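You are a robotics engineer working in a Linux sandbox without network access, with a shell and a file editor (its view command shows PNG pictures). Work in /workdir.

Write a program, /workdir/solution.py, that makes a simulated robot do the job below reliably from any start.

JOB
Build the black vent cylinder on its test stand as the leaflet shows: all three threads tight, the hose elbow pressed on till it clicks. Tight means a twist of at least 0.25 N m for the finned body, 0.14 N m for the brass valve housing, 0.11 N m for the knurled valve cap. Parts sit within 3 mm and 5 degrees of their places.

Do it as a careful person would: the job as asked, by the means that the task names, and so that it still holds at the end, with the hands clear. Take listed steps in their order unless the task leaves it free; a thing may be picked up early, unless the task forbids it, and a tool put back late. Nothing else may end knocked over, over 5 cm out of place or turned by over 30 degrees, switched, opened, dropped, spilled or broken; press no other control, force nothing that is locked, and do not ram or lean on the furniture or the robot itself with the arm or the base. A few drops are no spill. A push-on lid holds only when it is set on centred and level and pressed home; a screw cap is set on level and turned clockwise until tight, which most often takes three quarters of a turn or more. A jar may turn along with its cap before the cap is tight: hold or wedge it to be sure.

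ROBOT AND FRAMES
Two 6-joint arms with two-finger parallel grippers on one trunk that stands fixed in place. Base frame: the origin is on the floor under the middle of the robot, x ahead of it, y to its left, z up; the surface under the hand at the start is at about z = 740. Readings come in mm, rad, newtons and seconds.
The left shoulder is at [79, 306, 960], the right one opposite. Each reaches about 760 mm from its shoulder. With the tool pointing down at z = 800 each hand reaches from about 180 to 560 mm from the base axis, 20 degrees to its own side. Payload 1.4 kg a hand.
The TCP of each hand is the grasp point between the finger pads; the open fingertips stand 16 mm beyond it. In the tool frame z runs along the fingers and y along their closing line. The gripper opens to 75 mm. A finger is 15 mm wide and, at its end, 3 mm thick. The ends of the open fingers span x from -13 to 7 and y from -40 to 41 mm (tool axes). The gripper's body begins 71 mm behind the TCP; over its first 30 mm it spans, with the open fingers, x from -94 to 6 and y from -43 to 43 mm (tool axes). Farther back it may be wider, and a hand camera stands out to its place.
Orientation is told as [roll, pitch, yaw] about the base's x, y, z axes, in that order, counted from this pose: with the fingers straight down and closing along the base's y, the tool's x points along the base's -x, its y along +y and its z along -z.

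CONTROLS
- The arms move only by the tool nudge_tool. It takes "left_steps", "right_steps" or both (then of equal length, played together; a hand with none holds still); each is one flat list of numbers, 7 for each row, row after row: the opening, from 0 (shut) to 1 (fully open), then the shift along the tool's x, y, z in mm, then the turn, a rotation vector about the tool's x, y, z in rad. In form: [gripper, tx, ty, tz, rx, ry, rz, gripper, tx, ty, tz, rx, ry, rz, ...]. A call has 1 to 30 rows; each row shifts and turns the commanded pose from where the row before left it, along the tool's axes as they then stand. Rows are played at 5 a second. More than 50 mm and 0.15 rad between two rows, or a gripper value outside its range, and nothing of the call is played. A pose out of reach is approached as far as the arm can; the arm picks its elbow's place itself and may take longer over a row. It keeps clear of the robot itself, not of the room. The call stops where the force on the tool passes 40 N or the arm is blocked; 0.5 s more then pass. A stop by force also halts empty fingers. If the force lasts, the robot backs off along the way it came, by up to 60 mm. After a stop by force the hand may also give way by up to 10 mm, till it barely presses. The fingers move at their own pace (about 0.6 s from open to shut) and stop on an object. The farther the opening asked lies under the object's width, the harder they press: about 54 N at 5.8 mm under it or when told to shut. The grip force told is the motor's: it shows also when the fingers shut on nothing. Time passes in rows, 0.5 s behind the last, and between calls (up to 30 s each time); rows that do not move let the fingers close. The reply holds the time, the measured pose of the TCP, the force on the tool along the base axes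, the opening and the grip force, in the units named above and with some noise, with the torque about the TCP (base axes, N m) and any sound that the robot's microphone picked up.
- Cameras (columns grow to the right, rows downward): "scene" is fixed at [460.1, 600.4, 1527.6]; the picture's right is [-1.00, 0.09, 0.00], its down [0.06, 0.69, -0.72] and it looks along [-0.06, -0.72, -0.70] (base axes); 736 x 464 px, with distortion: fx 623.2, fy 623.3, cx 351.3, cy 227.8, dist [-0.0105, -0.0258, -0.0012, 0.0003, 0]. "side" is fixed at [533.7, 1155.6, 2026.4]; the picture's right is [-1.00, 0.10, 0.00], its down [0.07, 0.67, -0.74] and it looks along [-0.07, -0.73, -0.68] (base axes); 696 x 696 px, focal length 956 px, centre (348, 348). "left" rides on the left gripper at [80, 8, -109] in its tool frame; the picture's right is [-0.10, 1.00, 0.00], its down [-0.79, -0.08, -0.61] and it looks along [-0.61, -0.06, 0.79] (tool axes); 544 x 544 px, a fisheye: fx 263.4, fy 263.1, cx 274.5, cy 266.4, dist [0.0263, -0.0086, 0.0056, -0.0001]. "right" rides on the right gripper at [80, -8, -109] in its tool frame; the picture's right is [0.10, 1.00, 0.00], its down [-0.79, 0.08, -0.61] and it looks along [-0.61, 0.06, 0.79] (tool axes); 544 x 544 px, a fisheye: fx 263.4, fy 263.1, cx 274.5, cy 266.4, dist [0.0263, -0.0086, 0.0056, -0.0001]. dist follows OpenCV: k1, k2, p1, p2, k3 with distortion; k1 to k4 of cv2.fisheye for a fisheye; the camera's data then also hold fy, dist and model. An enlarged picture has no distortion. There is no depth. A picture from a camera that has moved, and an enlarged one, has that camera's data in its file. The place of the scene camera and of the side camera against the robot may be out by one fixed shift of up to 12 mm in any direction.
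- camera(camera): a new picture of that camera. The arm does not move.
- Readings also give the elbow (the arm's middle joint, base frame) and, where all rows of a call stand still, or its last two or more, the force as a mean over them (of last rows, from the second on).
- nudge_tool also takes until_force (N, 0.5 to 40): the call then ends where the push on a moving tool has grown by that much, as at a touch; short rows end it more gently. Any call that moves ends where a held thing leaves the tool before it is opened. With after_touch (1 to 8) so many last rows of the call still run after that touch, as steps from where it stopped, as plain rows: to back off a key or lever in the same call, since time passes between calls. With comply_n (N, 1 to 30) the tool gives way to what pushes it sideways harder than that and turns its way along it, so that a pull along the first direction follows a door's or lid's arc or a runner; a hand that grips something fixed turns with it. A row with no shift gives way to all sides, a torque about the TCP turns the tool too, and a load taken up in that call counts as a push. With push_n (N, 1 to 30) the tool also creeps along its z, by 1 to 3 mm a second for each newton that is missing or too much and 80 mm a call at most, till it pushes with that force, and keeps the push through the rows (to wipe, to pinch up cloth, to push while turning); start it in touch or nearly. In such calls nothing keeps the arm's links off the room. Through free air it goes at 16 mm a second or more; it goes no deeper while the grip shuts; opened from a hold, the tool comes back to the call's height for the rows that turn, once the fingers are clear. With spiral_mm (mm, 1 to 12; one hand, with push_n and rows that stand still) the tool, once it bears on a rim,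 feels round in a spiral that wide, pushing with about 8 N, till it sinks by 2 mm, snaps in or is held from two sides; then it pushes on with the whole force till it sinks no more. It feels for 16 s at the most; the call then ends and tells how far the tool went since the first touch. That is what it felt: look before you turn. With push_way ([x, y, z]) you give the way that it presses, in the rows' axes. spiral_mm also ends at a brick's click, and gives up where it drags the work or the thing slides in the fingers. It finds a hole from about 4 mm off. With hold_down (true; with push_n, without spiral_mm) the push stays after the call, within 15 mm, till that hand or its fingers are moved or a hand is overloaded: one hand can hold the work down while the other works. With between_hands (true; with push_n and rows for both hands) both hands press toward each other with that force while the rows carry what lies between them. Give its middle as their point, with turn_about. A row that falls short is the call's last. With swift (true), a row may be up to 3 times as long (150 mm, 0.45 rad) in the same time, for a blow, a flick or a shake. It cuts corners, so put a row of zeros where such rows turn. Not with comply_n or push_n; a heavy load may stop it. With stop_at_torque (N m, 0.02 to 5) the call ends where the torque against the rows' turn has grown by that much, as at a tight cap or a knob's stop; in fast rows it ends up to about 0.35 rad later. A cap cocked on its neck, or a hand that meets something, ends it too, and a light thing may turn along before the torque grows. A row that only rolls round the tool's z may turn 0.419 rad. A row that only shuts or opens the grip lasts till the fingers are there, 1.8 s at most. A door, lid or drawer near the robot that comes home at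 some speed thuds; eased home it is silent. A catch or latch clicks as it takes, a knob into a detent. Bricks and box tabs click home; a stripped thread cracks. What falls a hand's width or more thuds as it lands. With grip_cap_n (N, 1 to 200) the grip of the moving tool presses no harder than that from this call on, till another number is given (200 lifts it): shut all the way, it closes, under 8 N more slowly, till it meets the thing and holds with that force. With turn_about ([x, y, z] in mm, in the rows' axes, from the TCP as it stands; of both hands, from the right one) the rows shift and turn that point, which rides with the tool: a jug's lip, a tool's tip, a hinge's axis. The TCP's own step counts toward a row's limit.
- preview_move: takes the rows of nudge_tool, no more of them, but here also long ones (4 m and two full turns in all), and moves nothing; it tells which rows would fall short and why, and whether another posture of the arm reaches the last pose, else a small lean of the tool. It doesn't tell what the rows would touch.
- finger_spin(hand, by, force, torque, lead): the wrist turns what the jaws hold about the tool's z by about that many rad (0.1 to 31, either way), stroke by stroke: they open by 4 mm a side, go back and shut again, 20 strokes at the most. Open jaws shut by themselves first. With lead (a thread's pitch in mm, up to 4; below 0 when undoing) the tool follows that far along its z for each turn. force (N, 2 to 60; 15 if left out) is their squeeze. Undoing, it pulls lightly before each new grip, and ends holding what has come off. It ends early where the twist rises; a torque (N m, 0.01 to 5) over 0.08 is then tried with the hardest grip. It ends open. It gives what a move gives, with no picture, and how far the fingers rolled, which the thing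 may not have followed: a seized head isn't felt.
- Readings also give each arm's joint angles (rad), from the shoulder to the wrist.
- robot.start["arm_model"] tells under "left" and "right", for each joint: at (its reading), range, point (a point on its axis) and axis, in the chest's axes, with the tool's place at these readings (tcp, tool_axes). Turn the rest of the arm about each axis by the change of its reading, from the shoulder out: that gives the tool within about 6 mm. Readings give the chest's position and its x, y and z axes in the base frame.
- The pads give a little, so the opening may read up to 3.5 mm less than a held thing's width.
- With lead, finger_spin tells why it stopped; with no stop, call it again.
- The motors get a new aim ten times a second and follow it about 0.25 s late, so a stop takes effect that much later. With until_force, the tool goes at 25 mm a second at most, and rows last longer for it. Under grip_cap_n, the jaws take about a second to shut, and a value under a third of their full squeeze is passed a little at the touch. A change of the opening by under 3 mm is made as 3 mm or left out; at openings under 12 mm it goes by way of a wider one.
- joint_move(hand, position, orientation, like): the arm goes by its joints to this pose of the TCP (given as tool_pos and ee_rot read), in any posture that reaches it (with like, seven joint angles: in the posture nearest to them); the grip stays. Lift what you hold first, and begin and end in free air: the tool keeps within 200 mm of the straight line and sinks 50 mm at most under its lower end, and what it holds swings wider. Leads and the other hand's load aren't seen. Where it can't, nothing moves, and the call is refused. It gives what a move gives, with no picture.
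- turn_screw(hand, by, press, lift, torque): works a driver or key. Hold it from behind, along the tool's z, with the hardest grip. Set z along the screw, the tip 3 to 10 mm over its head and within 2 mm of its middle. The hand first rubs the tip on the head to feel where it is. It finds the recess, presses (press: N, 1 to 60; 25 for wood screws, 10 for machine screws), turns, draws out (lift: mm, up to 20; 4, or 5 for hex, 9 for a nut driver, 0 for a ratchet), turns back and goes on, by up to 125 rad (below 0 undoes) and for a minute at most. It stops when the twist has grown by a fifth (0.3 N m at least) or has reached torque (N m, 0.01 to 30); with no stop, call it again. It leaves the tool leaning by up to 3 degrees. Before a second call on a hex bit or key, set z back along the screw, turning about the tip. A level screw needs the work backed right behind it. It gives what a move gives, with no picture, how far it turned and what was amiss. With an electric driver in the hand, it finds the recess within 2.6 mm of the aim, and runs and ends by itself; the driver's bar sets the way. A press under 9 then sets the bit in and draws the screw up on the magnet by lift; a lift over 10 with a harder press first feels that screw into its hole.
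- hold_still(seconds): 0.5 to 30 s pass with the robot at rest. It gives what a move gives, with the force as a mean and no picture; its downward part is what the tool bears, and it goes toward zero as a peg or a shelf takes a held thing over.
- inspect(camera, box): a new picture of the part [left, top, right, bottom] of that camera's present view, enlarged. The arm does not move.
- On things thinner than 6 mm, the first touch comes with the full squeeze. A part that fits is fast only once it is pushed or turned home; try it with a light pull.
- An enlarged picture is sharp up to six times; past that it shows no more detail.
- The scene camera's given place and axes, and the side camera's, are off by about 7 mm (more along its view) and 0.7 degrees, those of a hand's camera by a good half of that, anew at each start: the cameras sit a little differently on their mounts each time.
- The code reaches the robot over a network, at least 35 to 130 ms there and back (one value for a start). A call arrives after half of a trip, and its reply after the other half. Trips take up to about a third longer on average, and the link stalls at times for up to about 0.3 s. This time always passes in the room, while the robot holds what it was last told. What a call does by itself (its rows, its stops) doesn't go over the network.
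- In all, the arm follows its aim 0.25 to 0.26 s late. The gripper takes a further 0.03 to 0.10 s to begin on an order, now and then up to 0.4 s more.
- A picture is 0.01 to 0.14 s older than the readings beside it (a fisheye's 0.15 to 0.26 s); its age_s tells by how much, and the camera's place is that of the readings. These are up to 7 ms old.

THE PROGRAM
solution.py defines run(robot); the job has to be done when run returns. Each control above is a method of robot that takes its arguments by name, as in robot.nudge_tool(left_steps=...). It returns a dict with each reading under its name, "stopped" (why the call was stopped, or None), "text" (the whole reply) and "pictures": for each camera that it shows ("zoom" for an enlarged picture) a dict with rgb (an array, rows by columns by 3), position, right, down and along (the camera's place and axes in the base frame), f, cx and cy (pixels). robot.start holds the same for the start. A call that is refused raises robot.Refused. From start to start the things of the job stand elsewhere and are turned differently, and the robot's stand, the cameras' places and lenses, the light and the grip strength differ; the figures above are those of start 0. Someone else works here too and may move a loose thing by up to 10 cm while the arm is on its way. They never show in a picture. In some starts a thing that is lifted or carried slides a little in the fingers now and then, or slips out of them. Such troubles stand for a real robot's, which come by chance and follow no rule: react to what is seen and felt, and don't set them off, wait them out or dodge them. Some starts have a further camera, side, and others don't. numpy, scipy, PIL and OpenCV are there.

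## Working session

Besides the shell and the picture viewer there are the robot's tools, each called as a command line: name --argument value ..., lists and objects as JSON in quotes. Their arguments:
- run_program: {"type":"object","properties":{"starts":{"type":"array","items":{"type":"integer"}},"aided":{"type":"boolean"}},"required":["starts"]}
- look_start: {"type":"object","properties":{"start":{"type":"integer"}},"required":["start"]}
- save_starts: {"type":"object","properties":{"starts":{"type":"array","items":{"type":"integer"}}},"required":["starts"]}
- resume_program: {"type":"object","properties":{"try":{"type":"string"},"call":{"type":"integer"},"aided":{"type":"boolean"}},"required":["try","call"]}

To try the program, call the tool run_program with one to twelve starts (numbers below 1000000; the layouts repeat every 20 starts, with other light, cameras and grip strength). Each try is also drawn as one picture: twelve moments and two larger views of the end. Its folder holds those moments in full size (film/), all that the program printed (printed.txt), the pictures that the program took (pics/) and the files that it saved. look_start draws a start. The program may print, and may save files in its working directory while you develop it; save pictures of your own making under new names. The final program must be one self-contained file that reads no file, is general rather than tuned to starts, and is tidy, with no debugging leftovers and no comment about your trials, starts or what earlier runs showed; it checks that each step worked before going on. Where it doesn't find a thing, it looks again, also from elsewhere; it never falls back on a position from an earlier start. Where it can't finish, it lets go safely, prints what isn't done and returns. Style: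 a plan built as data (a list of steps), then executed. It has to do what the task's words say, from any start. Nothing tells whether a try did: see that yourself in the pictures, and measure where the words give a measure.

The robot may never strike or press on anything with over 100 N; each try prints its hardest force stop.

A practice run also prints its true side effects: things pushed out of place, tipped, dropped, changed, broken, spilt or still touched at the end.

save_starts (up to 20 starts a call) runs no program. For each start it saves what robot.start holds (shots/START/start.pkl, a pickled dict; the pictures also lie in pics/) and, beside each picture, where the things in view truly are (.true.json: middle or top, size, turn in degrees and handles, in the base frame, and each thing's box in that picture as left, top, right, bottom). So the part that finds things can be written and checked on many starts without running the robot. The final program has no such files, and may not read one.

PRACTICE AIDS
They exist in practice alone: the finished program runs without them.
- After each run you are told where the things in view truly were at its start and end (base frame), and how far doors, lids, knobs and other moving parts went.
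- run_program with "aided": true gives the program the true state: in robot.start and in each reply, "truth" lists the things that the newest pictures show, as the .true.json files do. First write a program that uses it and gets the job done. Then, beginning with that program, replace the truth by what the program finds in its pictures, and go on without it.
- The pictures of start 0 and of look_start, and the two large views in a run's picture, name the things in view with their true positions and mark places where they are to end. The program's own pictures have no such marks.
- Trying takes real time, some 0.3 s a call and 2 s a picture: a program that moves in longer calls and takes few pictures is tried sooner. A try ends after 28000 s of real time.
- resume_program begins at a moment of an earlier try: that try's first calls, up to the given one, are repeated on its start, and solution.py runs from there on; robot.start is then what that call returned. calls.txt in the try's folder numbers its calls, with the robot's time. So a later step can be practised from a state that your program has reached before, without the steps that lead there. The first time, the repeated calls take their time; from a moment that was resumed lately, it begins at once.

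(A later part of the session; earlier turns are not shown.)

```bash
cd /workdir; cat src/p4_estimator.py src/p5_arm.py
```

```text
# --------------------------------------------------------------------------------------------------- estimation

class Filter:
    """A Kalman filter over the errors of a tree of frames."""

    def __init__(self):
        self.frames, self.P = [], np.zeros((0, 0))

    def add(self, frame):
        self.frames.append(frame)
        self.P = block_diag(self.P, np.zeros((6, 6)))
        return slice(len(self.P) - 6, len(self.P))

    def update(self, H, information, evidence):
        gain = self.P @ H.T @ np.linalg.inv(np.eye(len(H)) + information @ H @ self.P @ H.T)
        self.P -= gain @ information @ H @ self.P
        self.P = (self.P + self.P.T) / 2
        for frame in self.frames:
            frame.correct(gain[frame.states] @ evidence)

    def save(self):
        return self.P.copy(), [dict(vars(frame)) for frame in self.frames]

    def restore(self, saved):
        self.P = saved[0].copy()
        for frame, values in zip(self.frames, saved[1]):
            vars(frame).update(values)


class Frame:
    """A pose T in a parent frame. Its error, a twist in the parent's axes, is part of the filter's state."""

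    def __init__(self, kalman, parent=None, T=np.eye(4), spread=np.zeros(6)):
        self.kalman, self.states, self.spread = kalman, kalman.add(self), np.array(spread)
        self.reset(parent, T, spread)

    def reset(self, parent, T, spread):
        self.parent, self.T = parent, T
        self.forget(0)
        self.loosen(spread)

    def forget(self, keep):
        self.kalman.P[self.states] *= keep
        self.kalman.P[:, self.states] *= keep

    def loosen(self, spread, twist=np.zeros(6)):
        """Allows for unseen shifts and turns of about that spread, and for one of about that twist either way."""
        self.kalman.P[self.states, self.states] += np.diag(np.square(spread)) + np.outer(twist, twist)

    def relax(self, keep):
        """For play and flex, which keep only a share of their state through a move."""
        self.T = between(np.eye(4), self.T, keep)
        self.forget(keep)
        self.loosen(self.spread * np.sqrt(1 - keep ** 2))

    def correct(self, error):
        self.T = moved(self.T, error)

    def pose(self):
        return self.parent.pose() @ self.T if self.parent else self.T

    def place(self):
        return self.pose()[:3, 3]

    def own_slopes(self, point):
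        return np.block([[np.eye(3), np.cross(point - self.T[:3, 3], np.eye(3))], [np.zeros((3, 3)), np.eye(3)]])

    def slopes(self, point):
        """How a point that rides on this frame shifts and turns with each of the filter's states."""
        J = self.parent.slopes(point) if self.parent else np.zeros((6, len(self.kalman.P)))
        above = self.parent.pose() if self.parent else np.eye(4)
        J[:, self.states] = np.kron(np.eye(2), above[:3, :3]) @ self.own_slopes(apply(inv(above), point))
        return J


class Camera(Frame):
    def __init__(self, kalman, name, picture, parent, mount, spread):
        u, _, vt = np.linalg.svd(np.transpose([picture["right"], picture["down"], picture["along"]]))
        super().__init__(kalman, parent, inv(mount) @ pose(picture["position"], u @ vt), spread)
        self.name, self.lens = name, View(picture, self)


class Thing(Frame):
    def __init__(self, kalman, name):
        super().__init__(kalman)
        self.name, self.kind, self.known = name, KINDS[name], False

    def put(self, parent, T, spread, spin=0.):
        self.reset(parent, T, spread)
        self.unsettle(spin)
        self.known = True

    def unsettle(self, spin):
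        """Allows for an unseen turn about its own axis."""
        self.loosen(np.zeros(6), np.r_[0, 0, 0, self.T[:3, 2]] * min(spin, self.kind.period / 2))

    def blocks(self):
        return self.kind.blocks(self.pose())


# --------------------------------------------------------------------------------------------------------- arms

LINKS = np.array([[20, 0, 0], [0, 0, 264], [-60, 0, 245], [0, 0, 74], [0, 0, 0], [44, 0, 166.3]])
AXES = np.eye(3)[[2, 1, 1, 1, 0, 2]]
LOWEST = np.array([-2.4, -1.45, .42, -1.46, -1.46, -1.98])
HIGHEST = np.array([2.4, 1.98, 2.98, 1.46, 1.46, 1.98])
EASE = np.array([.2, .2, .5, .2, .3, .2])
STIFFNESS = np.array([80, 80, 80, 10, 10, 10])
DOWN = np.diag([-1., 1., -1.])
PINCH = np.array([-1., 0., 8.])
PLATFORM = Block(pose((0, 0, 0)), 890, 0, (150, 450))
FINGER_BALLS = np.array([(0, 1, 12, 4), (-2, 2, 2, 5), (1, 4, -12, 6), (-16, 4, -12, 8), (-4, 8, -30, 10),
                         (-28, 8, -30, 12), (-9, 13, -52, 15), (-35, 13, -52, 15), (-60, 13, -56, 14)], float)
HAND_BALLS = np.array([*itertools.product((-10, -44, -78), (-27, 0, 27), (-77,), (19,)), (-85, 0, -103, 22),
                       *((-44, 0, z, 32) for z in (-115, -150, -185)), (15, 0, -110, 15), (50, 0, -115, 15)], float)


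def chain(q):
    """The tool's pose, and the places and axes of the joints, in the arm's own frame."""
    R, p, places, axes = np.eye(3), np.zeros(3), [], []
    for turn, axis, link in zip(rot(AXES * q[:, None]), AXES, LINKS):
        places.append(p)
        axes.append(R @ axis)
        R = R @ turn
        p = p + R @ link
    return pose(p, R), np.array(places), np.array(axes)


def jacobian(q, point):
    _, places, axes = chain(q)
    return np.c_[np.cross(axes, point - places), axes].T


def angles(T):
    """The joint angles for a pose of the tool; the elbow comes out straight if it lies too far."""
    wrist = apply(T, -LINKS[5])
    yaw = bearing(wrist)
    R = rot(-yaw * UP) @ T[:3, :3]
    pitch = np.arctan2(R[0, 2], R[2, 2]) % TURN
    out = np.hypot(*wrist[:2]) - LINKS[0, 0] - LINKS[3, 2] * np.sin(pitch)
    up = wrist[2] - LINKS[3, 2] * np.cos(pitch)
    upper, fore = np.linalg.norm(LINKS[1:3], axis=1)
    bend = np.arccos(np.clip((out ** 2 + up ** 2 - upper ** 2 - fore ** 2) / (2 * upper * fore), -1, 1))
    shoulder = np.arctan2(out, up) - np.arctan2(fore * np.sin(bend), upper + fore * np.cos(bend))
    elbow = bend - np.arctan2(LINKS[2, 0], LINKS[2, 2])
    return np.array([yaw, shoulder, elbow, pitch - shoulder - elbow, -np.arcsin(R[1, 2]), np.arctan2(*R[1, :2])])


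def hand_pose(pinch, yaw, lean):
    """The hand with its fingertips round a point, pointing down but leaning out toward yaw."""
    R = rot(UP * yaw) @ rot([0, -lean, 0]) @ DOWN
    return pose(pinch - R @ PINCH, R)


def grasp_pose(low, yaw, lean):
    """The hand round an upright axis, with its fingertips reaching down to the point low."""
    return hand_pose(low + UP * ((16 - PINCH[2]) * np.cos(lean) + (6 - PINCH[0]) * np.sin(lean)), yaw, lean)


class Joints(Frame):
    """An arm's chain; its errors are those of the joint readings."""
    q = offsets = np.zeros(6)

    def correct(self, error):
        self.offsets = self.offsets + error
        self.T = chain(self.q + self.offsets)[0]

    def own_slopes(self, point):
        return jacobian(self.q + self.offsets, point)


class Arm:
    """One arm. Poses are true ones as far as the filter knows; joint angles are those that the motors read."""

    def __init__(self, cell, name):
        self.cell, self.name, self.side = cell, name, 1 if name == "left" else -1
        self.root = pose((60, 300 * self.side, 960))
        kalman, start = cell.kalman, cell.robot.start
        self.base = Frame(kalman, None, self.root, (7, 7, 7, .01, .01, .01))
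        self.play = Frame(kalman, self.base, spread=(0, 0, 0, 0, 0, .0025))
        self.joints = Joints(kalman, self.play, spread=np.full(6, .03))
        self.hand = Frame(kalman, self.joints, spread=(.4, .4, .4, .002, .002, .002))
        self.camera = Camera(kalman, name, start["pictures"][name], self.hand, self.root @ self.reading(start),
                             (4, 4, 4, .006, .006, .006))
        self.command, self.sag, self.opening, self.held = self.reading(start), np.zeros(6), WIDEST, None
        self.read(start)
        self.goal, self.retreat = self.hand.pose(), None

    @property
    def other(self):
        return next(arm for arm in self.cell.arms if arm is not self)

    def reading(self, reply):
        R = Rotation.from_euler("xyz", reply[self.name + "_ee_rot"]).as_matrix() @ DOWN
        return inv(self.root) @ pose(reply[self.name + "_tool_pos"], R)

    def read(self, reply):
        q = angles(self.reading(reply))
        change, self.joints.q = q - self.joints.q, q
        self.joints.correct(0)
        self.play.relax(np.exp(-abs(change[0]) / .002))
        self.hand.relax(np.exp(-2 * np.linalg.norm(change)))
        self.width, self.moment = reply[self.name + "_width"], np.array(reply[self.name + "_moment"])

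    def facing(self, point):
        return bearing(point - self.base.place())

    def reach(self, point):
        return np.linalg.norm((point - self.base.place()) * FLAT, axis=-1)

    def solve(self, T):
        return angles(inv(self.play.pose()) @ T @ inv(self.hand.T)) - self.joints.offsets

    def pose_at(self, q):
        return self.play.pose() @ chain(q + self.joints.offsets)[0] @ self.hand.T

    def balls(self, q, opening, laden=True):
        """Spheres (x, y, z, radius) that fill the fingers, the hand, the arm and, if laden, what it holds."""
        T, places, _ = chain(q + self.joints.offsets)
        finger = FINGER_BALLS + (0, opening / 2, 0, 0)
        hand = np.vstack([finger, finger * (1, -1, 1, 1), HAND_BALLS, (88, 8 * self.side, -121, 18)])
        links = np.vstack([np.linspace(places[k], places[k + 1], n) for k, n in ((1, 6), (2, 7), (3, 3))])[2:]
        centres, radii = np.vstack([apply(T, hand[:, :3]), links]), np.r_[hand[:, 3], np.full(len(links), 38)]
        if self.held and laden:
            points = self.held.kind.shape.points
            load = apply(T @ self.held.T, points[::len(points) // 40])
            centres, radii = np.vstack([centres, load]), np.r_[radii, np.zeros(len(load))]
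        return np.c_[apply(self.play.pose(), centres), radii]

    def clearance(self, blocks, opening, beside=None, dip=0.):
        """A function that tells the gap to the blocks, the table and the other arm at given joint angles."""
        others = self.other.balls(self.other.joints.q if beside is None else beside, self.other.opening)
        berth = 15 if beside is None else 0

        def gap(q):
            if np.any(q < LOWEST) or np.any(q > HIGHEST):
                return -np.inf
            balls = self.balls(q, opening, laden=not dip)
            centres, radii = balls[:, :3], balls[:, 3]
            distances = [centres[:, 2] - TABLE + dip, (cdist(centres, others[:, :3]) - others[:, 3]).min(1) - berth,
                         *(block.distance(centres) for block in (PLATFORM, *blocks))]
            return (np.min(distances, 0) - radii).min() if (distances[0] - radii).min() > dip - 2 else -np.inf
        return gap

    def effort(self, gap, *poses):
        """How cramped the worst of some poses is, by its gap and the joints' limits; infinite if it cannot be had."""
        worst = 0
        for q in map(self.solve, poses):
            room, play = gap(q), np.minimum(q - LOWEST, HIGHEST - q)
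            if room < 2 or play.min() < .05:
                return np.inf
            worst = max(worst, max(18 - room, 0) / 8 + 4 * np.maximum(EASE - play, 0).sum() + .15 * np.abs(q[4:]).sum())
        return worst

    def route(self, goal, margin):
        """Joint angles at the corners of a way to goal that keeps a margin to everything; empty if there is none."""
        gap = self.clearance(self.cell.blocks(self.held), self.width)
        stations = [angles(hand_pose(reach * heading(yaw) + UP * up, yaw, lean))
                    for yaw in (self.joints.q[0], goal[0], (self.joints.q[0] + goal[0]) / 2)
                    for reach, up, lean in ((220, 20, .2), (280, 90, .6), (350, -20, .3), (420, 130, .8),
                                            (500, -40, .6), (540, 90, .9))]
        nodes = np.array([np.clip(self.joints.q, LOWEST, HIGHEST), goal, *stations])
        margins = np.minimum([gap(q) for q in nodes], margin)
        cost = cdist(nodes, nodes) + .3
        cost[:, 2:][:, margins[2:] < margin] = np.inf
        while np.isfinite(margins[1]):
            lengths, before = dijkstra(cost, indices=0, return_predecessors=True)
            if np.isinf(lengths[1]):
                break
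            way = [1]
            while way[0]:
                way.insert(0, before[way[0]])
            for a, b in zip(way, way[1:]):
                steps = np.linspace(nodes[a], nodes[b], int(20 * cost[a, b]))[1:-1]
                if any(gap(q) < min(margins[a], margins[b]) - 3 for q in steps):
                    cost[a, b] = np.inf
                    break
            else:
                return list(nodes[way])
        return []

    def target(self, q, force=np.zeros(3)):
        """The pose to command for the soft joints to rest at q while they bear what is held and push with a force."""
        T = chain(q)[0]
        point = apply(T @ self.held.T, UP * self.held.kind.height / 2) if self.held else apply(T, PINCH)
        load = force + UP * (self.held.kind.weight if self.held else 0)
        return chain(q + self.sag + load @ jacobian(q, point)[:3] / 1000 / STIFFNESS)[0]

    def follow(self, path, force=np.zeros(3), **options):
        """Runs through joint angles, one a row. Tells of a stop."""
        rows = []
        for q in [*path, path[-1]]:
            target = self.target(q, force)
            step = twist_to(self.command, target)
            for share in range(int(max(np.linalg.norm(step[:3]) / 48, np.linalg.norm(step[3:]) / .145)) + 1, 0, -1):
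                following = between(self.command, target, 1 / share)
                rows += [self.opening / WIDEST, *twist_to(np.eye(4), inv(self.command) @ following)]
                self.command = following
        self.goal = self.pose_at(path[-1])
        for first in range(0, len(rows), 210):
            stop = self.nudge(rows[first:first + 210], **options)
            if stop:
                return stop
        return None

    def nudge(self, rows, **options):
        reply = self.cell.call("nudge_tool", **{self.name + "_steps": [float(value) for value in rows]}, **options)
        if reply["stopped"] or "as far as the arm can" in reply["text"]:
            self.command, self.goal = self.reading(reply), self.hand.pose()
        return reply["stopped"]

    def grip(self, opening, force=FULL):
        if self.opening != min(opening, WIDEST):
            self.opening = min(opening, WIDEST)
            self.nudge(2 * [self.opening / WIDEST, 0, 0, 0, 0, 0, 0], grip_cap_n=force)

    def go(self, path, force=np.zeros(3)):
        stop = self.follow(path, force)
        if stop:
            raise Trouble(f"the {self.name} arm was stopped: {stop}")

    def glide(self, T, pace=12., force=np.zeros(3)):
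        """Goes straight to T, by pace mm a row."""
        step = twist_to(self.goal, T)
        count = int(max(np.linalg.norm(step[:3]), 150 * np.linalg.norm(step[3:])) / pace) + 1
        self.go([self.solve(between(self.goal, T, (k + 1) / count)) for k in range(count)], force)

    def trim(self, T, gain=.7):
        """Learns from how far the soft joints have come to rest off T."""
        self.sag = np.clip(self.sag + gain * (self.solve(T) - self.joints.q), -.1, .1)

    def settle(self, T, tolerance=1.):
        """Goes straight to T through free air and corrects till it is there."""
        self.glide(T)
        for _ in range(6):
            if np.linalg.norm(twist_to(self.hand.pose(), T) * (1, 1, .7, 40, 40, 20)) < tolerance:
                break
            self.trim(T)
            self.glide(T)

    def travel(self, T):
        """Goes to T round whatever is in the way."""
        corners, path = self.route(self.solve(T), 22) or self.route(self.solve(T), 12), []
        if not corners:
            raise Trouble(f"the {self.name} arm has no free way")
        self.sag = np.zeros(6)
        self.command = self.target(self.joints.q)
        for a, b in zip(corners, corners[1:]):
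            step = twist_to(chain(a)[0], chain(b)[0])
            u = np.linspace(0, 1, int(max(np.linalg.norm(step[:3]) / 26, np.linalg.norm(step[3:]) / .09)) + 3)[1:]
            path += list(a + np.outer(u * u * (3 - 2 * u), b - a))
        self.go(path)

    def withdraw(self):
        """Leaves the work by the way that the hand came."""
        if self.retreat is not None:
            self.glide(self.hand.pose())
            if not self.held:
                self.grip(max(self.width + 20, self.opening))
            self.glide(self.retreat)
        self.retreat = None
```

```bash
cd /workdir; cat src/p6_cell.py src/p7_skills.py
```

```text
# ---------------------------------------------------------------------------------------- looking at the work cell

LEEWAY = np.diag([1, 1, 1.5, .015, .015, .015]) ** 2
ON_TABLE = np.array([1, 1, 0, 0, 0, 0])
SPAN = 60
TILES = [np.array([x, y, TABLE]) for x in (290, 530, 770) for y in range(-600, 601, 4 * SPAN)]
CORNERS = np.array([(-1, -1, 0), (-1, 1, 0), (1, 1, 0), (1, -1, 0)])


class Cell:
    """The robot and all that it knows of the table."""

    def __init__(self, robot):
        self.robot, self.kalman = robot, Filter()
        self.arms = [Arm(self, "left"), Arm(self, "right")]
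        self.cameras = [Camera(self.kalman, name, picture, None, np.eye(4), (9, 9, 9, .012, .012, .012))
                        for name, picture in robot.start["pictures"].items() if name in ("scene", "side")]
        self.cameras += [arm.camera for arm in self.arms]
        self.things = {name: Thing(self.kalman, name) for name in KINDS}
        self.stand = self.things["stand"]
        self.stack, self.fixtures, self.bounds = [self.stand], [], None
        self.shots, self.resting, self.heard = {}, True, ""

    def call(self, control, **arguments):
        try:
            reply = getattr(self.robot, control)(**arguments)
        except self.robot.Refused as refusal:
            raise Trouble(f"{control} was refused: {refusal}") from refusal
        if "left_tool_pos" in reply:
            self.shots, self.resting = {}, control == "hold_still"
            self.heard += "".join(line for line in reply["text"].splitlines() if line.startswith("heard"))
            for arm in self.arms:
                arm.read(reply)
        return reply

    def rest(self):
        if not self.resting:
            self.call("hold_still", seconds=.5)

    def others(self, *but):
        return [thing for thing in self.things.values() if thing.known and thing not in but]

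    def loose(self):
        """The parts that still stand about."""
        return [thing for thing in self.others(*self.stack) if thing.kind.hold and not thing.parent]

    def stir(self):
        """Allows for the stand to have shifted, and for what it bears to have rocked and turned on the pipe."""
        self.stand.loosen((.4, .4, 0, 0, 0, .005))
        for thing in self.stack[1:2]:
            thing.loosen((.2, .2, 0, .006, .006, 0))
        for thing in self.stack[1:]:
            thing.unsettle(.3)

    def blocks(self, *but):
        return self.fixtures + [block for thing in self.others(*but) for block in thing.blocks()]

    def screens(self, camera, points, *but):
        """The hands and things that may hide some of the points (camera frame) from a camera."""
        near = [(hand_shape(arm.width + 3.5), arm.hand, 1.) for arm in self.arms]
        near += [(thing.kind.shape, thing, .5) for thing in self.others(*but)]
        near = [(shape, inv(frame.pose()) @ camera.pose(), grow) for shape, frame, grow in near]
        return [(shape, M, grow) for shape, M, grow in near if shape.hides(M[:3, 3], apply(M, points), 5).any()]

    def zoom(self, camera, pixels, margin):
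        box = np.clip([pixels.min(0) - margin, pixels.max(0) + margin], 0, camera.lens.size)
        return View(self.call("inspect", camera=camera.name, box=box.ravel().tolist())["pictures"]["zoom"], camera)

    def bearing_on(self, thing, camera):
        """The thing's pose in the camera's frame, and how that changes with the filter's states."""
        to_camera, place = inv(camera.pose()), thing.place()
        return to_camera @ thing.pose(), np.kron(np.eye(2), to_camera[:3, :3]) @ (thing.slopes(place)
                                                                                  - camera.slopes(place))

    def sight(self, thing, camera):
        """Fits a thing in an enlarged picture and learns from it.

        Tells how clearly it showed, about 1 for a good view; 0 if it did not, and None if it could not.
        """
        self.rest()
        kind, (M, H) = thing.kind, self.bearing_on(thing, camera)
        spread = H @ self.kalman.P @ H.T
        screens = self.screens(camera, apply(M, kind.shape.points), thing)
        points, pixels, _, share = camera.lens.trace(kind.shape, M, screens)
        if share < .25:
            return None
        shift = camera.lens.slopes(M[:3, 3])
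        view = self.zoom(camera, pixels, 3 * np.sqrt(np.diag(shift @ spread[:3, :3] @ shift.T)) + 12)
        view = view.suited(kind, points[:, 2].mean(), 4)
        axis = np.r_[0, 0, 0, M[:3, 2]]
        spins = kind.spins(2.5 * np.sqrt(axis @ spread @ axis))
        narrow = np.eye(6) - np.outer(axis, axis) * (1 - 1 / len(spins))
        seen = fit(view, kind, M, 3 * narrow @ spread @ narrow.T + LEEWAY, spins, screens)
        if seen.quality < .7 * kind.clear:
            return 0
        thing.T = spun(thing.T, seen.spin)
        thing.unsettle(abs(seen.spin))
        doubt = np.repeat([.0005 * M[2, 3] + .1 * kind.shape.step + .05 * np.linalg.norm(seen.twist[:3]),
                           .002 + .1 * np.linalg.norm(seen.twist[3:])], 3)
        damping = np.linalg.inv(np.eye(6) + seen.information * doubt ** 2)
        self.kalman.update(H, damping @ seen.information, damping @ seen.evidence)
        return seen.quality / kind.clear

    def look(self, thing, cameras=None):
        """Sights a thing with all cameras and tells the best result."""
        results = [self.sight(thing, camera) for camera in cameras or self.cameras]
        return max((result for result in results if result is not None), default=None)

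    def tile(self, camera, middle):
        """An enlarged picture of a square of the table, or None if the camera does not see it."""
        key = (camera.name, *middle)
        if key not in self.shots:
            steps = np.linspace(-2.3 * SPAN, 2.3 * SPAN, 7)
            points = apply(inv(camera.pose()), middle + list(itertools.product(steps, steps, (0, 40))))
            pixels = camera.lens.project(points)
            shown = camera.lens.inside(pixels)
            self.shots[key] = self.zoom(camera, pixels[shown], 10) if shown.sum() > 8 else None
        return self.shots[key]

    def picture(self, camera):
        if camera.name not in self.shots:
            self.shots[camera.name] = View(self.call("camera", camera=camera.name)["pictures"][camera.name], camera)
        return self.shots[camera.name]

    def candidates(self, thing, camera, tiles, postures):
        to_camera, found = inv(camera.pose()), []
        taken = [apply(to_camera @ other.pose(), other.kind.shape.points) for other in self.others(thing)]
        for middle in tiles:
            view = self.picture(camera) if thing.kind.extent > 25 else self.tile(camera, middle)
            for spot in middle + SPAN * CORNERS if view else ():
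                if camera.lens.inside(camera.lens.project(apply(to_camera, spot)), -20):
                    found += scan(view, thing.kind, spot, postures, SPAN, taken)
            if view and thing.kind.extent <= 25:
                view.cache.clear()
        distinct = []
        for _, T in sorted(found, key=lambda entry: -entry[0]):
            twins = [other for other in distinct if np.linalg.norm((other - T)[:3, 3]) < thing.kind.height + 15]
            if len(distinct) < 4 and len(twins) < 2 and all(other[:3, 2] @ T[:3, 2] < .7 for other in twins):
                distinct.append(T)
        return distinct

    def suppose(self, thing, T, camera):
        """Takes it that a thing is where one camera suggests. Tells how clearly the cameras then see it there."""
        step, spread = thing.kind.shape.step, 60 * ON_TABLE
        if self.bounds is not None:
            spread = spread + ((0, 0, 6, .02, .02, 0) if upright(T) else (0, 0, 6, .08, .08, .15))
        thing.put(None, T, spread, spin=3 * step / thing.kind.extent)
        M, H = self.bearing_on(thing, camera)
        ray = unit(M[:3, 3])
        self.kalman.update(H[:3], (np.eye(3) - np.outer(ray, ray)) / (2 * step) ** 2, np.zeros(3))
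        results = [self.sight(thing, camera)]
        results += [self.sight(thing, other) for other in self.cameras if results[0] and other is not camera]
        results = [result for result in results if result is not None]
        return np.mean(results) if np.count_nonzero(results) > 1 else 0

    def find(self, thing, tiles, postures):
        """Scans the table with one camera after another and keeps the clearest match that two cameras agree on."""
        self.rest()
        thing.known = False
        before = self.kalman.save()
        clearest, after = 0, before
        for camera in self.cameras:
            for T in self.candidates(thing, camera, tiles, postures) if clearest < .7 else ():
                clearness = self.suppose(thing, T, camera) if clearest < .95 else 0
                if clearness > clearest:
                    clearest, after = clearness, self.kalman.save()
                self.kalman.restore(before)
        self.kalman.restore(after)


# ------------------------------------------------------------------------------------------------------- survey

LOOKOUTS = [(.1, 260, .55), (.7, 240, .5), (-.45, 280, .6), (.2, 400, .7), (.3, 260, .1)]
EXERCISES = [(330, 960, 0, .25), (340, 940, .9, .3), (380, 950, -.9, .4), (450, 950, 0, .9), (260, 930, .3, .1)]


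def lookout(arm, outward, reach, lean, inward=0.):
    yaw = arm.side * outward
    return hand_pose(arm.base.place() + reach * heading(yaw) + 85 * UP, yaw - arm.side * inward, lean)


def park(cell, station=LOOKOUTS[0]):
    homes = {arm: lookout(arm, *station) for arm in cell.arms}
    for arm in sorted(cell.arms, key=lambda arm: not arm.route(arm.solve(homes[arm]), 22)):
        if np.linalg.norm(homes[arm] - arm.goal) > 15:
            arm.travel(homes[arm])


def locate(cell, *names):
    """Finds the things that are not known, from one pair of lookouts after another."""
    for station in LOOKOUTS:
        missing = [cell.things[name] for name in names if not cell.things[name].known]
        if not missing:
            return
        park(cell, station)
        for thing in missing:
            cell.find(thing, TILES, thing.kind.postures(fallen=cell.bounds is not None or station != LOOKOUTS[0]))
    for name in names:
        if not cell.things[name].known:
            raise Trouble(f"the {name} is nowhere to be seen")


def exercise(arm):
    """Looks at the nearest things in several postures. Tells whether they showed where they were expected."""
    cell, home, results = arm.cell, arm.goal, []
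    marks = sorted(cell.others(cell.things["leaflet"]), key=lambda thing: arm.reach(thing.place()))[:4]
    facing = np.clip(arm.side * np.mean([arm.facing(thing.place()) for thing in marks]), -.7, .5) * arm.side
    for reach, height, turn, lean in EXERCISES:
        place = arm.base.place() * FLAT + reach * heading(facing - .2 * turn) + UP * height
        arm.travel(hand_pose(place, facing + turn, lean))
        results += [cell.sight(thing, arm.camera) for thing in marks]
    arm.travel(home)
    return sum(map(bool, results)) > 4 + 4 * results.count(0)


def calibrate(cell):
    """Learns where the hands and the cameras truly are."""
    for _ in range(3):
        for frame in cell.kalman.frames:
            frame.loosen(frame.spread / 3)
        for thing in cell.others():
            thing.loosen(4 * ON_TABLE)
            thing.unsettle(.03)
            cell.look(thing)
        if all([exercise(arm) for arm in cell.arms]):
            return


def read_label(cell):
    """Turns the stand's model, which looks the same from both ends, so that the label is on its -y side."""
    stand, evidence = cell.stand, 0
    for side, camera in itertools.product((-1, 1), cell.cameras):
        face = np.array([[(x, 49.7 * side, z) for x in np.linspace(-28, 28, 80)] for z in (8, 9, 10, 11)])
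        squareness = side * unit(apply(inv(stand.pose()), camera.place()) - face[0, 40])[1]
        points = apply(inv(camera.pose()) @ stand.pose(), face)
        pixels = camera.lens.project(points[0])
        if squareness > .2 and camera.lens.inside(pixels).all() and not cell.screens(camera, points[0], stand):
            cell.rest()
            view = cell.zoom(camera, pixels, 15)
            grey = view.sample(view.project(points), .7).mean(2)
            print_contrast = np.median(np.abs(grey[:, 2:] - grey[:, :-2])) / grey.mean()
            evidence += side * squareness * np.clip(print_contrast / .03 - 1, -1, 1)
    if evidence > 0:
        stand.T = spun(stand.T, TURN / 2)


def survey(cell):
    locate(cell, "washer", "board", "stand", "body", "sleeve")
    leaflet = cell.things["leaflet"]
    cell.find(leaflet, [tile for tile in TILES if tile[0] > 700],
              [spun(pose(), spin - TURN / 4) for spin in leaflet.kind.spins(1.1)])
    calibrate(cell)
    locate(cell, "cap", "housing", "elbow", "poppet", "spring")
    read_label(cell)
    cell.fixtures.append(Block(cell.things["washer"].pose(), 26, 28, at=-UP * KINDS["washer"].lift))
    outlines = np.vstack([apply(thing.pose(), thing.kind.shape.points) for thing in cell.others()])
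    cell.bounds = ConvexHull(outlines[:, :2]).equations


def take_stock(cell):
    """Makes sure of where the stand and the loose parts are, since someone may have moved one."""
    park(cell)
    for thing in [cell.stand, *cell.loose()]:
        thing.loosen(ON_TABLE)
        results = []
        for camera in sorted(cell.cameras, key=lambda camera: np.linalg.norm(camera.place() - thing.place())):
            if not any(results):
                results.append(cell.sight(thing, camera))
        thing.known = any(results) or 0 not in results
    locate(cell, *(name for name, kind in KINDS.items() if kind.hold))
```

```bash
cd /workdir; cat src/p8_handling.py
```

```text
# -------------------------------------------------------------------------------------- taking and setting down

HOVER = 25.


def grasps(kind, T):
    """Yields (effort, hand poses in the thing's frame) for each lean at which a thing at T may be taken."""
    hold = kind.hold
    if upright(T):
        for lean in np.r_[.1:.6:.1, .6:1.02:.05]:
            yield abs(lean - .3), [grasp_pose(UP * max(hold.low, TABLE - T[2, 3]), yaw, lean) for yaw in hold.yaws]
        return
    pinch, floor = apply(T, UP * (hold.low + 7)), apply(T, kind.shape.points)[:, 2].min()
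    for lean, skew, end in itertools.product(np.r_[-.4:.6:.2, .6:1.02:.1], np.r_[-.6:.7:.2], (0, TURN / 2)):
        G = grasp_pose(pinch * FLAT + UP * floor, bearing(T[:3, 2]) + end + skew, lean)
        yield abs(lean + .2) + 4 * abs(skew), [inv(T) @ raised(G, max((pinch - apply(G, PINCH))[2], 0))]


def best_spin(arm, thing, grasp, places, spins):
    """(effort, spin) for the turn about its axis in which a thing is best brought to places in that grasp."""
    cell = arm.cell
    stack = [block for part in cell.stack for block in part.kind.blocks(raised(part.pose(), -22))]
    gap = arm.clearance(cell.blocks(thing, *cell.stack) + stack, thing.kind.hold.opening, dip=15)
    return min((arm.effort(gap, *(spun(T, spin) @ grasp for T in places)), spin) for spin in spins)


def best_grasp(cell, thing, T, places=(), spins=(0,), shifts=()):
    """(arm, hand pose in the thing's frame) that suit a thing at T, at places and at shifts; None if none do."""
    options = []
    shifts = [shift + UP * rise for shift in (0, *shifts) for rise in (0, thing.kind.headroom + HOVER)]
    blocks = [block for block in cell.blocks(thing) if block.distance(T[:3, 3]) > 2]
    for arm in cell.arms:
        gap = arm.clearance(blocks, thing.kind.hold.opening, dip=15)
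        for toll, choices in grasps(thing.kind, T):
            efforts = np.array([arm.effort(gap, *(pose(shift) @ T @ G for shift in shifts)) for G in choices])
            for k in np.argsort(efforts)[:1 if len(spins) > 1 else None]:
                if np.isfinite(efforts[k]):
                    options.append((toll + efforts[k] + best_spin(arm, thing, choices[k], places, spins)[0], arm, choices[k]))
    effort, *choice = min(options, key=lambda option: option[0], default=[np.inf])
    return choice if np.isfinite(effort) else None


def close_on(arm, thing, grasp):
    """Comes down round a thing and shuts the fingers on it."""
    cell, hold = arm.cell, thing.kind.hold
    arm.grip(hold.opening)
    arm.travel(raised(thing.pose() @ grasp, thing.kind.headroom + HOVER))
    arm.retreat = arm.goal
    for height, tolerance in ((thing.kind.headroom + 8, 2.5), (4, 2.), (0, 1.)):
        thing.loosen(.5 * ON_TABLE)
        if not cell.sight(thing, arm.camera) and cell.look(thing) == 0:
            raise Trouble(f"the {thing.name} is no longer where it was")
        arm.settle(raised(thing.pose() @ grasp, height), tolerance)
    arm.grip(0, hold.squeeze)
    if not hold.fits(arm.width):
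        raise Trouble(f"the fingers missed the {thing.name}")


def follow_load(arm):
    """Looks how the held thing sits in the fingers by now. Tells whether it showed."""
    thing = arm.held
    if not thing.kind.hold.fits(arm.width):
        raise Trouble(f"the {thing.name} has left the fingers")
    for slide in (1, 4, 10):
        saved = arm.cell.kalman.save()
        pivot = np.r_[np.cross((0, 1, 0), thing.T[:3, 3] - PINCH), 0, 1, 0]
        thing.loosen(slide * np.array([.3, .03, .4, .002, 0, .002]), slide * .008 * pivot)
        thing.unsettle(.02 * slide)
        seen = arm.cell.look(thing)
        if seen != 0:
            return seen
        arm.cell.kalman.restore(saved)
    return 0


def pick(arm, thing, grasp):
    close_on(arm, thing, grasp)
    doubt, T = 1 if upright(thing.pose()) else 3, inv(arm.hand.pose()) @ thing.pose()
    T = moved(T, np.r_[0, -T[1, 3], 0, np.cross(T[:3, 2], unit(T[:3, 2] * (1, 0, 1)))])
    thing.put(arm.hand, T, doubt * np.array([1, .25, 1, .006, .015, .006]), spin=.3)
    arm.held = thing
    arm.glide(raised(arm.goal, 45))
    arm.retreat = None
    follow_load(arm)


def let_go(arm, parent, T, spread):
    """Leaves the held thing at T in a parent frame and lifts the hand off it."""
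    thing = arm.held
    arm.glide(arm.goal, force=-UP * thing.kind.weight)
    arm.held = None
    arm.grip(thing.kind.hold.opening)
    thing.put(parent, T, spread, spin=.1)
    arm.glide(raised(arm.goal, thing.kind.headroom + HOVER))
    arm.retreat = None


def set_down(arm, T, spins):
    cell, thing = arm.cell, arm.held
    lift = max(0, -thing.kind.hold.low)
    T = spun(T, best_spin(arm, thing, inv(thing.T), [raised(T, lift), raised(T, 45)], spins)[1])
    arm.travel(raised(T, 45) @ inv(thing.T))
    arm.retreat = arm.goal
    for height in (20, 5):
        follow_load(arm)
        arm.settle(raised(T, lift + height) @ inv(thing.T), 1.5)
    arm.glide(raised(T, lift - 3) @ inv(thing.T), pace=3)
    let_go(arm, None, T, (3, 3, 0, 0, 0, 0 if upright(T) else .2))
    cell.look(thing)


def on_table(cell, points, margin):
    """Which points lie among the things as they were found, where the table is sure to be."""
    return (points[:, :2] @ cell.bounds[:, :2].T + cell.bounds[:, 2]).max(1) < margin


def free_places(cell, thing, T, avoid, arms):
    """Poses like T for a thing on the table, the best first: away from other things and from the points to avoid."""
    kind = thing.kind
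    spots = np.array([(x, y, TABLE) for x in range(220, 660, 20) for y in range(-560, 561, 20)])
    spots = spots[on_table(cell, spots, 20)]
    room = np.min([block.distance(spots + 10 * UP) for block in cell.blocks(thing)]
                  + [cdist(spots, avoid).min(1) - 85 - .3 * kind.height], 0)
    room -= kind.extent if upright(T) else np.hypot(kind.extent, kind.height / 2)
    stretch = np.max([np.abs(arm.reach(spots) - 380) for arm in arms], 0)
    chosen = []
    for k in np.argsort(np.maximum(stretch, 70) - 3 * np.minimum(room, 50) - .3 * np.minimum(room, 120)):
        if room[k] > 12 and len(chosen) < 6 and all(np.linalg.norm(spots[k] - spot) > 60 for spot in chosen):
            chosen.append(spots[k])
    foot = apply(T, UP * kind.height / 2) * FLAT + UP * apply(T, kind.shape.points)[:, 2].min()
    return [pose(spot - foot) @ T for spot in chosen]


def set_aside(cell, thing, avoid, arms, suits=None):
    """Puts a thing on a free place of the table; suits, if given, tells which of its poses there would do."""
    turns, spins = (ALL_ROUND[::4], [0]) if suits or not upright(thing.pose()) else ([0], ALL_ROUND)
    for place, turn in itertools.product(free_places(cell, thing, thing.pose(), avoid, arms), turns):
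        T = swung(place, apply(place, UP * thing.kind.height / 2), turn)
        if not suits or suits(T):
            choice = best_grasp(cell, thing, thing.pose(), [raised(T, thing.kind.lift / 3), raised(T, 45)], spins)
            if choice:
                pick(choice[0], thing, choice[1])
                set_down(choice[0], T, spins)
                return take_stock(cell)
    raise Trouble(f"no hand can move the {thing.name}")


def fetch(cell, thing, places, spins):
    """Picks a thing up so that it can be brought to the places, with a new grip on the way if need be."""
    def suits(T):
        return best_grasp(cell, thing, T, places, spins)

    if not suits(thing.pose()):
        set_aside(cell, thing, [cell.stand.place()], cell.arms, suits)
    choice = suits(thing.pose())
    if not choice:
        raise Trouble(f"no hand can bring the {thing.name} to the stand")
    pick(choice[0], thing, choice[1])
    return choice[0]


# ---------------------------------------------------------------------------------------------- siting the stand

def site_costs(cell, points):
    """How badly each point would serve as the place of the stand, for one hand that turns and one that holds."""
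    fixed = cell.blocks(cell.stand, *(thing for thing in cell.loose() if not thing.kind.lift))
    costs = []
    for turner in cell.arms:
        near, far = turner.reach(points), turner.other.reach(points)
        back = unit((turner.other.base.place() - points) * FLAT)
        room = np.max([np.min([block.distance(points + 155 * back @ rot(UP * turn) + 22 * UP) for block in fixed], 0)
                       for turn in (-.4, 0, .4)], 0)
        excess = [1.5 * (near - 420), 9 * (near - 500), 2 * (330 - near), far - 560, 9 * (far - 650), 2 * (460 - far),
                  8 * (45 - room)]
        costs.append(np.maximum(excess, 0).sum(0))
    return np.min(costs, 0)


def way_to_site(cell):
    """The way along which to slide the stand to a good place, and the parts that stand in that way."""
    start = cell.stand.place()
    shifts = np.array([(x, y, 0) for x in range(-400, 201, 10) for y in range(-400, 401, 10)])
    shifts = shifts[on_table(cell, start + shifts, 5)]
    origin = np.abs(shifts).sum(1).argmin()
    pairs = KDTree(shifts).query_pairs(15, output_type="ndarray")
    a, b = np.vstack([pairs, pairs[:, ::-1]]).T
    weights = .4 * np.linalg.norm(shifts[a] - shifts[b], axis=1) + 50 * (a == origin)
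    footprint, zones = Block(raised(cell.stand.pose(), -200), 700, 0, (60, 50)), {}
    for thing in cell.others(cell.stand):
        points = apply(thing.pose(), thing.kind.shape.points[::len(thing.kind.shape.points) // 70])
        gaps = footprint.distance(points - shifts[:, None]).min(1)
        margin = 13 + .3 * min(thing.kind.height, 130)
        zone = zones[thing] = gaps < min(margin, gaps[origin] - 1)
        movable = thing in cell.loose() and not thing.kind.lift
        weights += (110 if movable else 1e5) * (zone[b] & ~zone[a]) + np.clip(margin + 10 - gaps[b], 0, 10) / 10
    lengths, before = dijkstra(csr_matrix((weights, (a, b)), 2 * [len(shifts)]), indices=origin,
                               return_predecessors=True)
    way = [np.argmin(lengths + site_costs(cell, start + shifts))]
    while way[0] != origin:
        way.insert(0, before[way[0]])
    return start + shifts[way], [thing for thing, zone in zones.items() if zone[way].any()]


def slide_stand(cell, way):
    """Draws the stand along by its pipe, bearing part of its weight."""
    stand = cell.stand
    choice = best_grasp(cell, stand, stand.pose(), shifts=way[::-4] - way[0])
    if not choice and len(way) > 4:
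        return slide_stand(cell, way[:len(way) * 2 // 3])
    if not choice:
        raise Trouble("no hand can take hold of the stand")
    arm = choice[0]
    close_on(arm, stand, choice[1])
    grip, anchor, pull = arm.goal, apply(arm.hand.pose(), PINCH), 3.
    for point in way[::-2][::-1]:
        for _ in range(12):
            direction = unit((point - stand.place()) * FLAT + 1e-9)
            arm.glide(pose(point - way[0]) @ grip, pace=7, force=8 * UP + pull * direction)
            shift = (apply(arm.hand.pose(), PINCH) - anchor) * FLAT
            stand.T, anchor = pose(shift) @ stand.T, anchor + shift
            stand.loosen((2, 2, 0, 0, 0, .02))
            lag = (point - stand.place()) @ direction
            pull = np.clip(pull + .12 * lag, 0, 16)
            arm.retreat = raised(arm.hand.pose(), stand.kind.headroom + HOVER)
            if lag < 8:
                break
        else:
            raise Trouble("the stand does not slide")
    arm.withdraw()


def site_stand(cell):
    for _ in range(10):
        take_stock(cell)
        way, blockers = way_to_site(cell)
        if len(way) < 3:
            return
        for thing in sorted(blockers, key=lambda thing: -thing.kind.height):
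            set_aside(cell, thing, way, [min(cell.arms, key=lambda arm: arm.reach(thing.place()))])
        if not blockers:
            slide_stand(cell, way)
    raise Trouble("the stand does not come to a good place")
```

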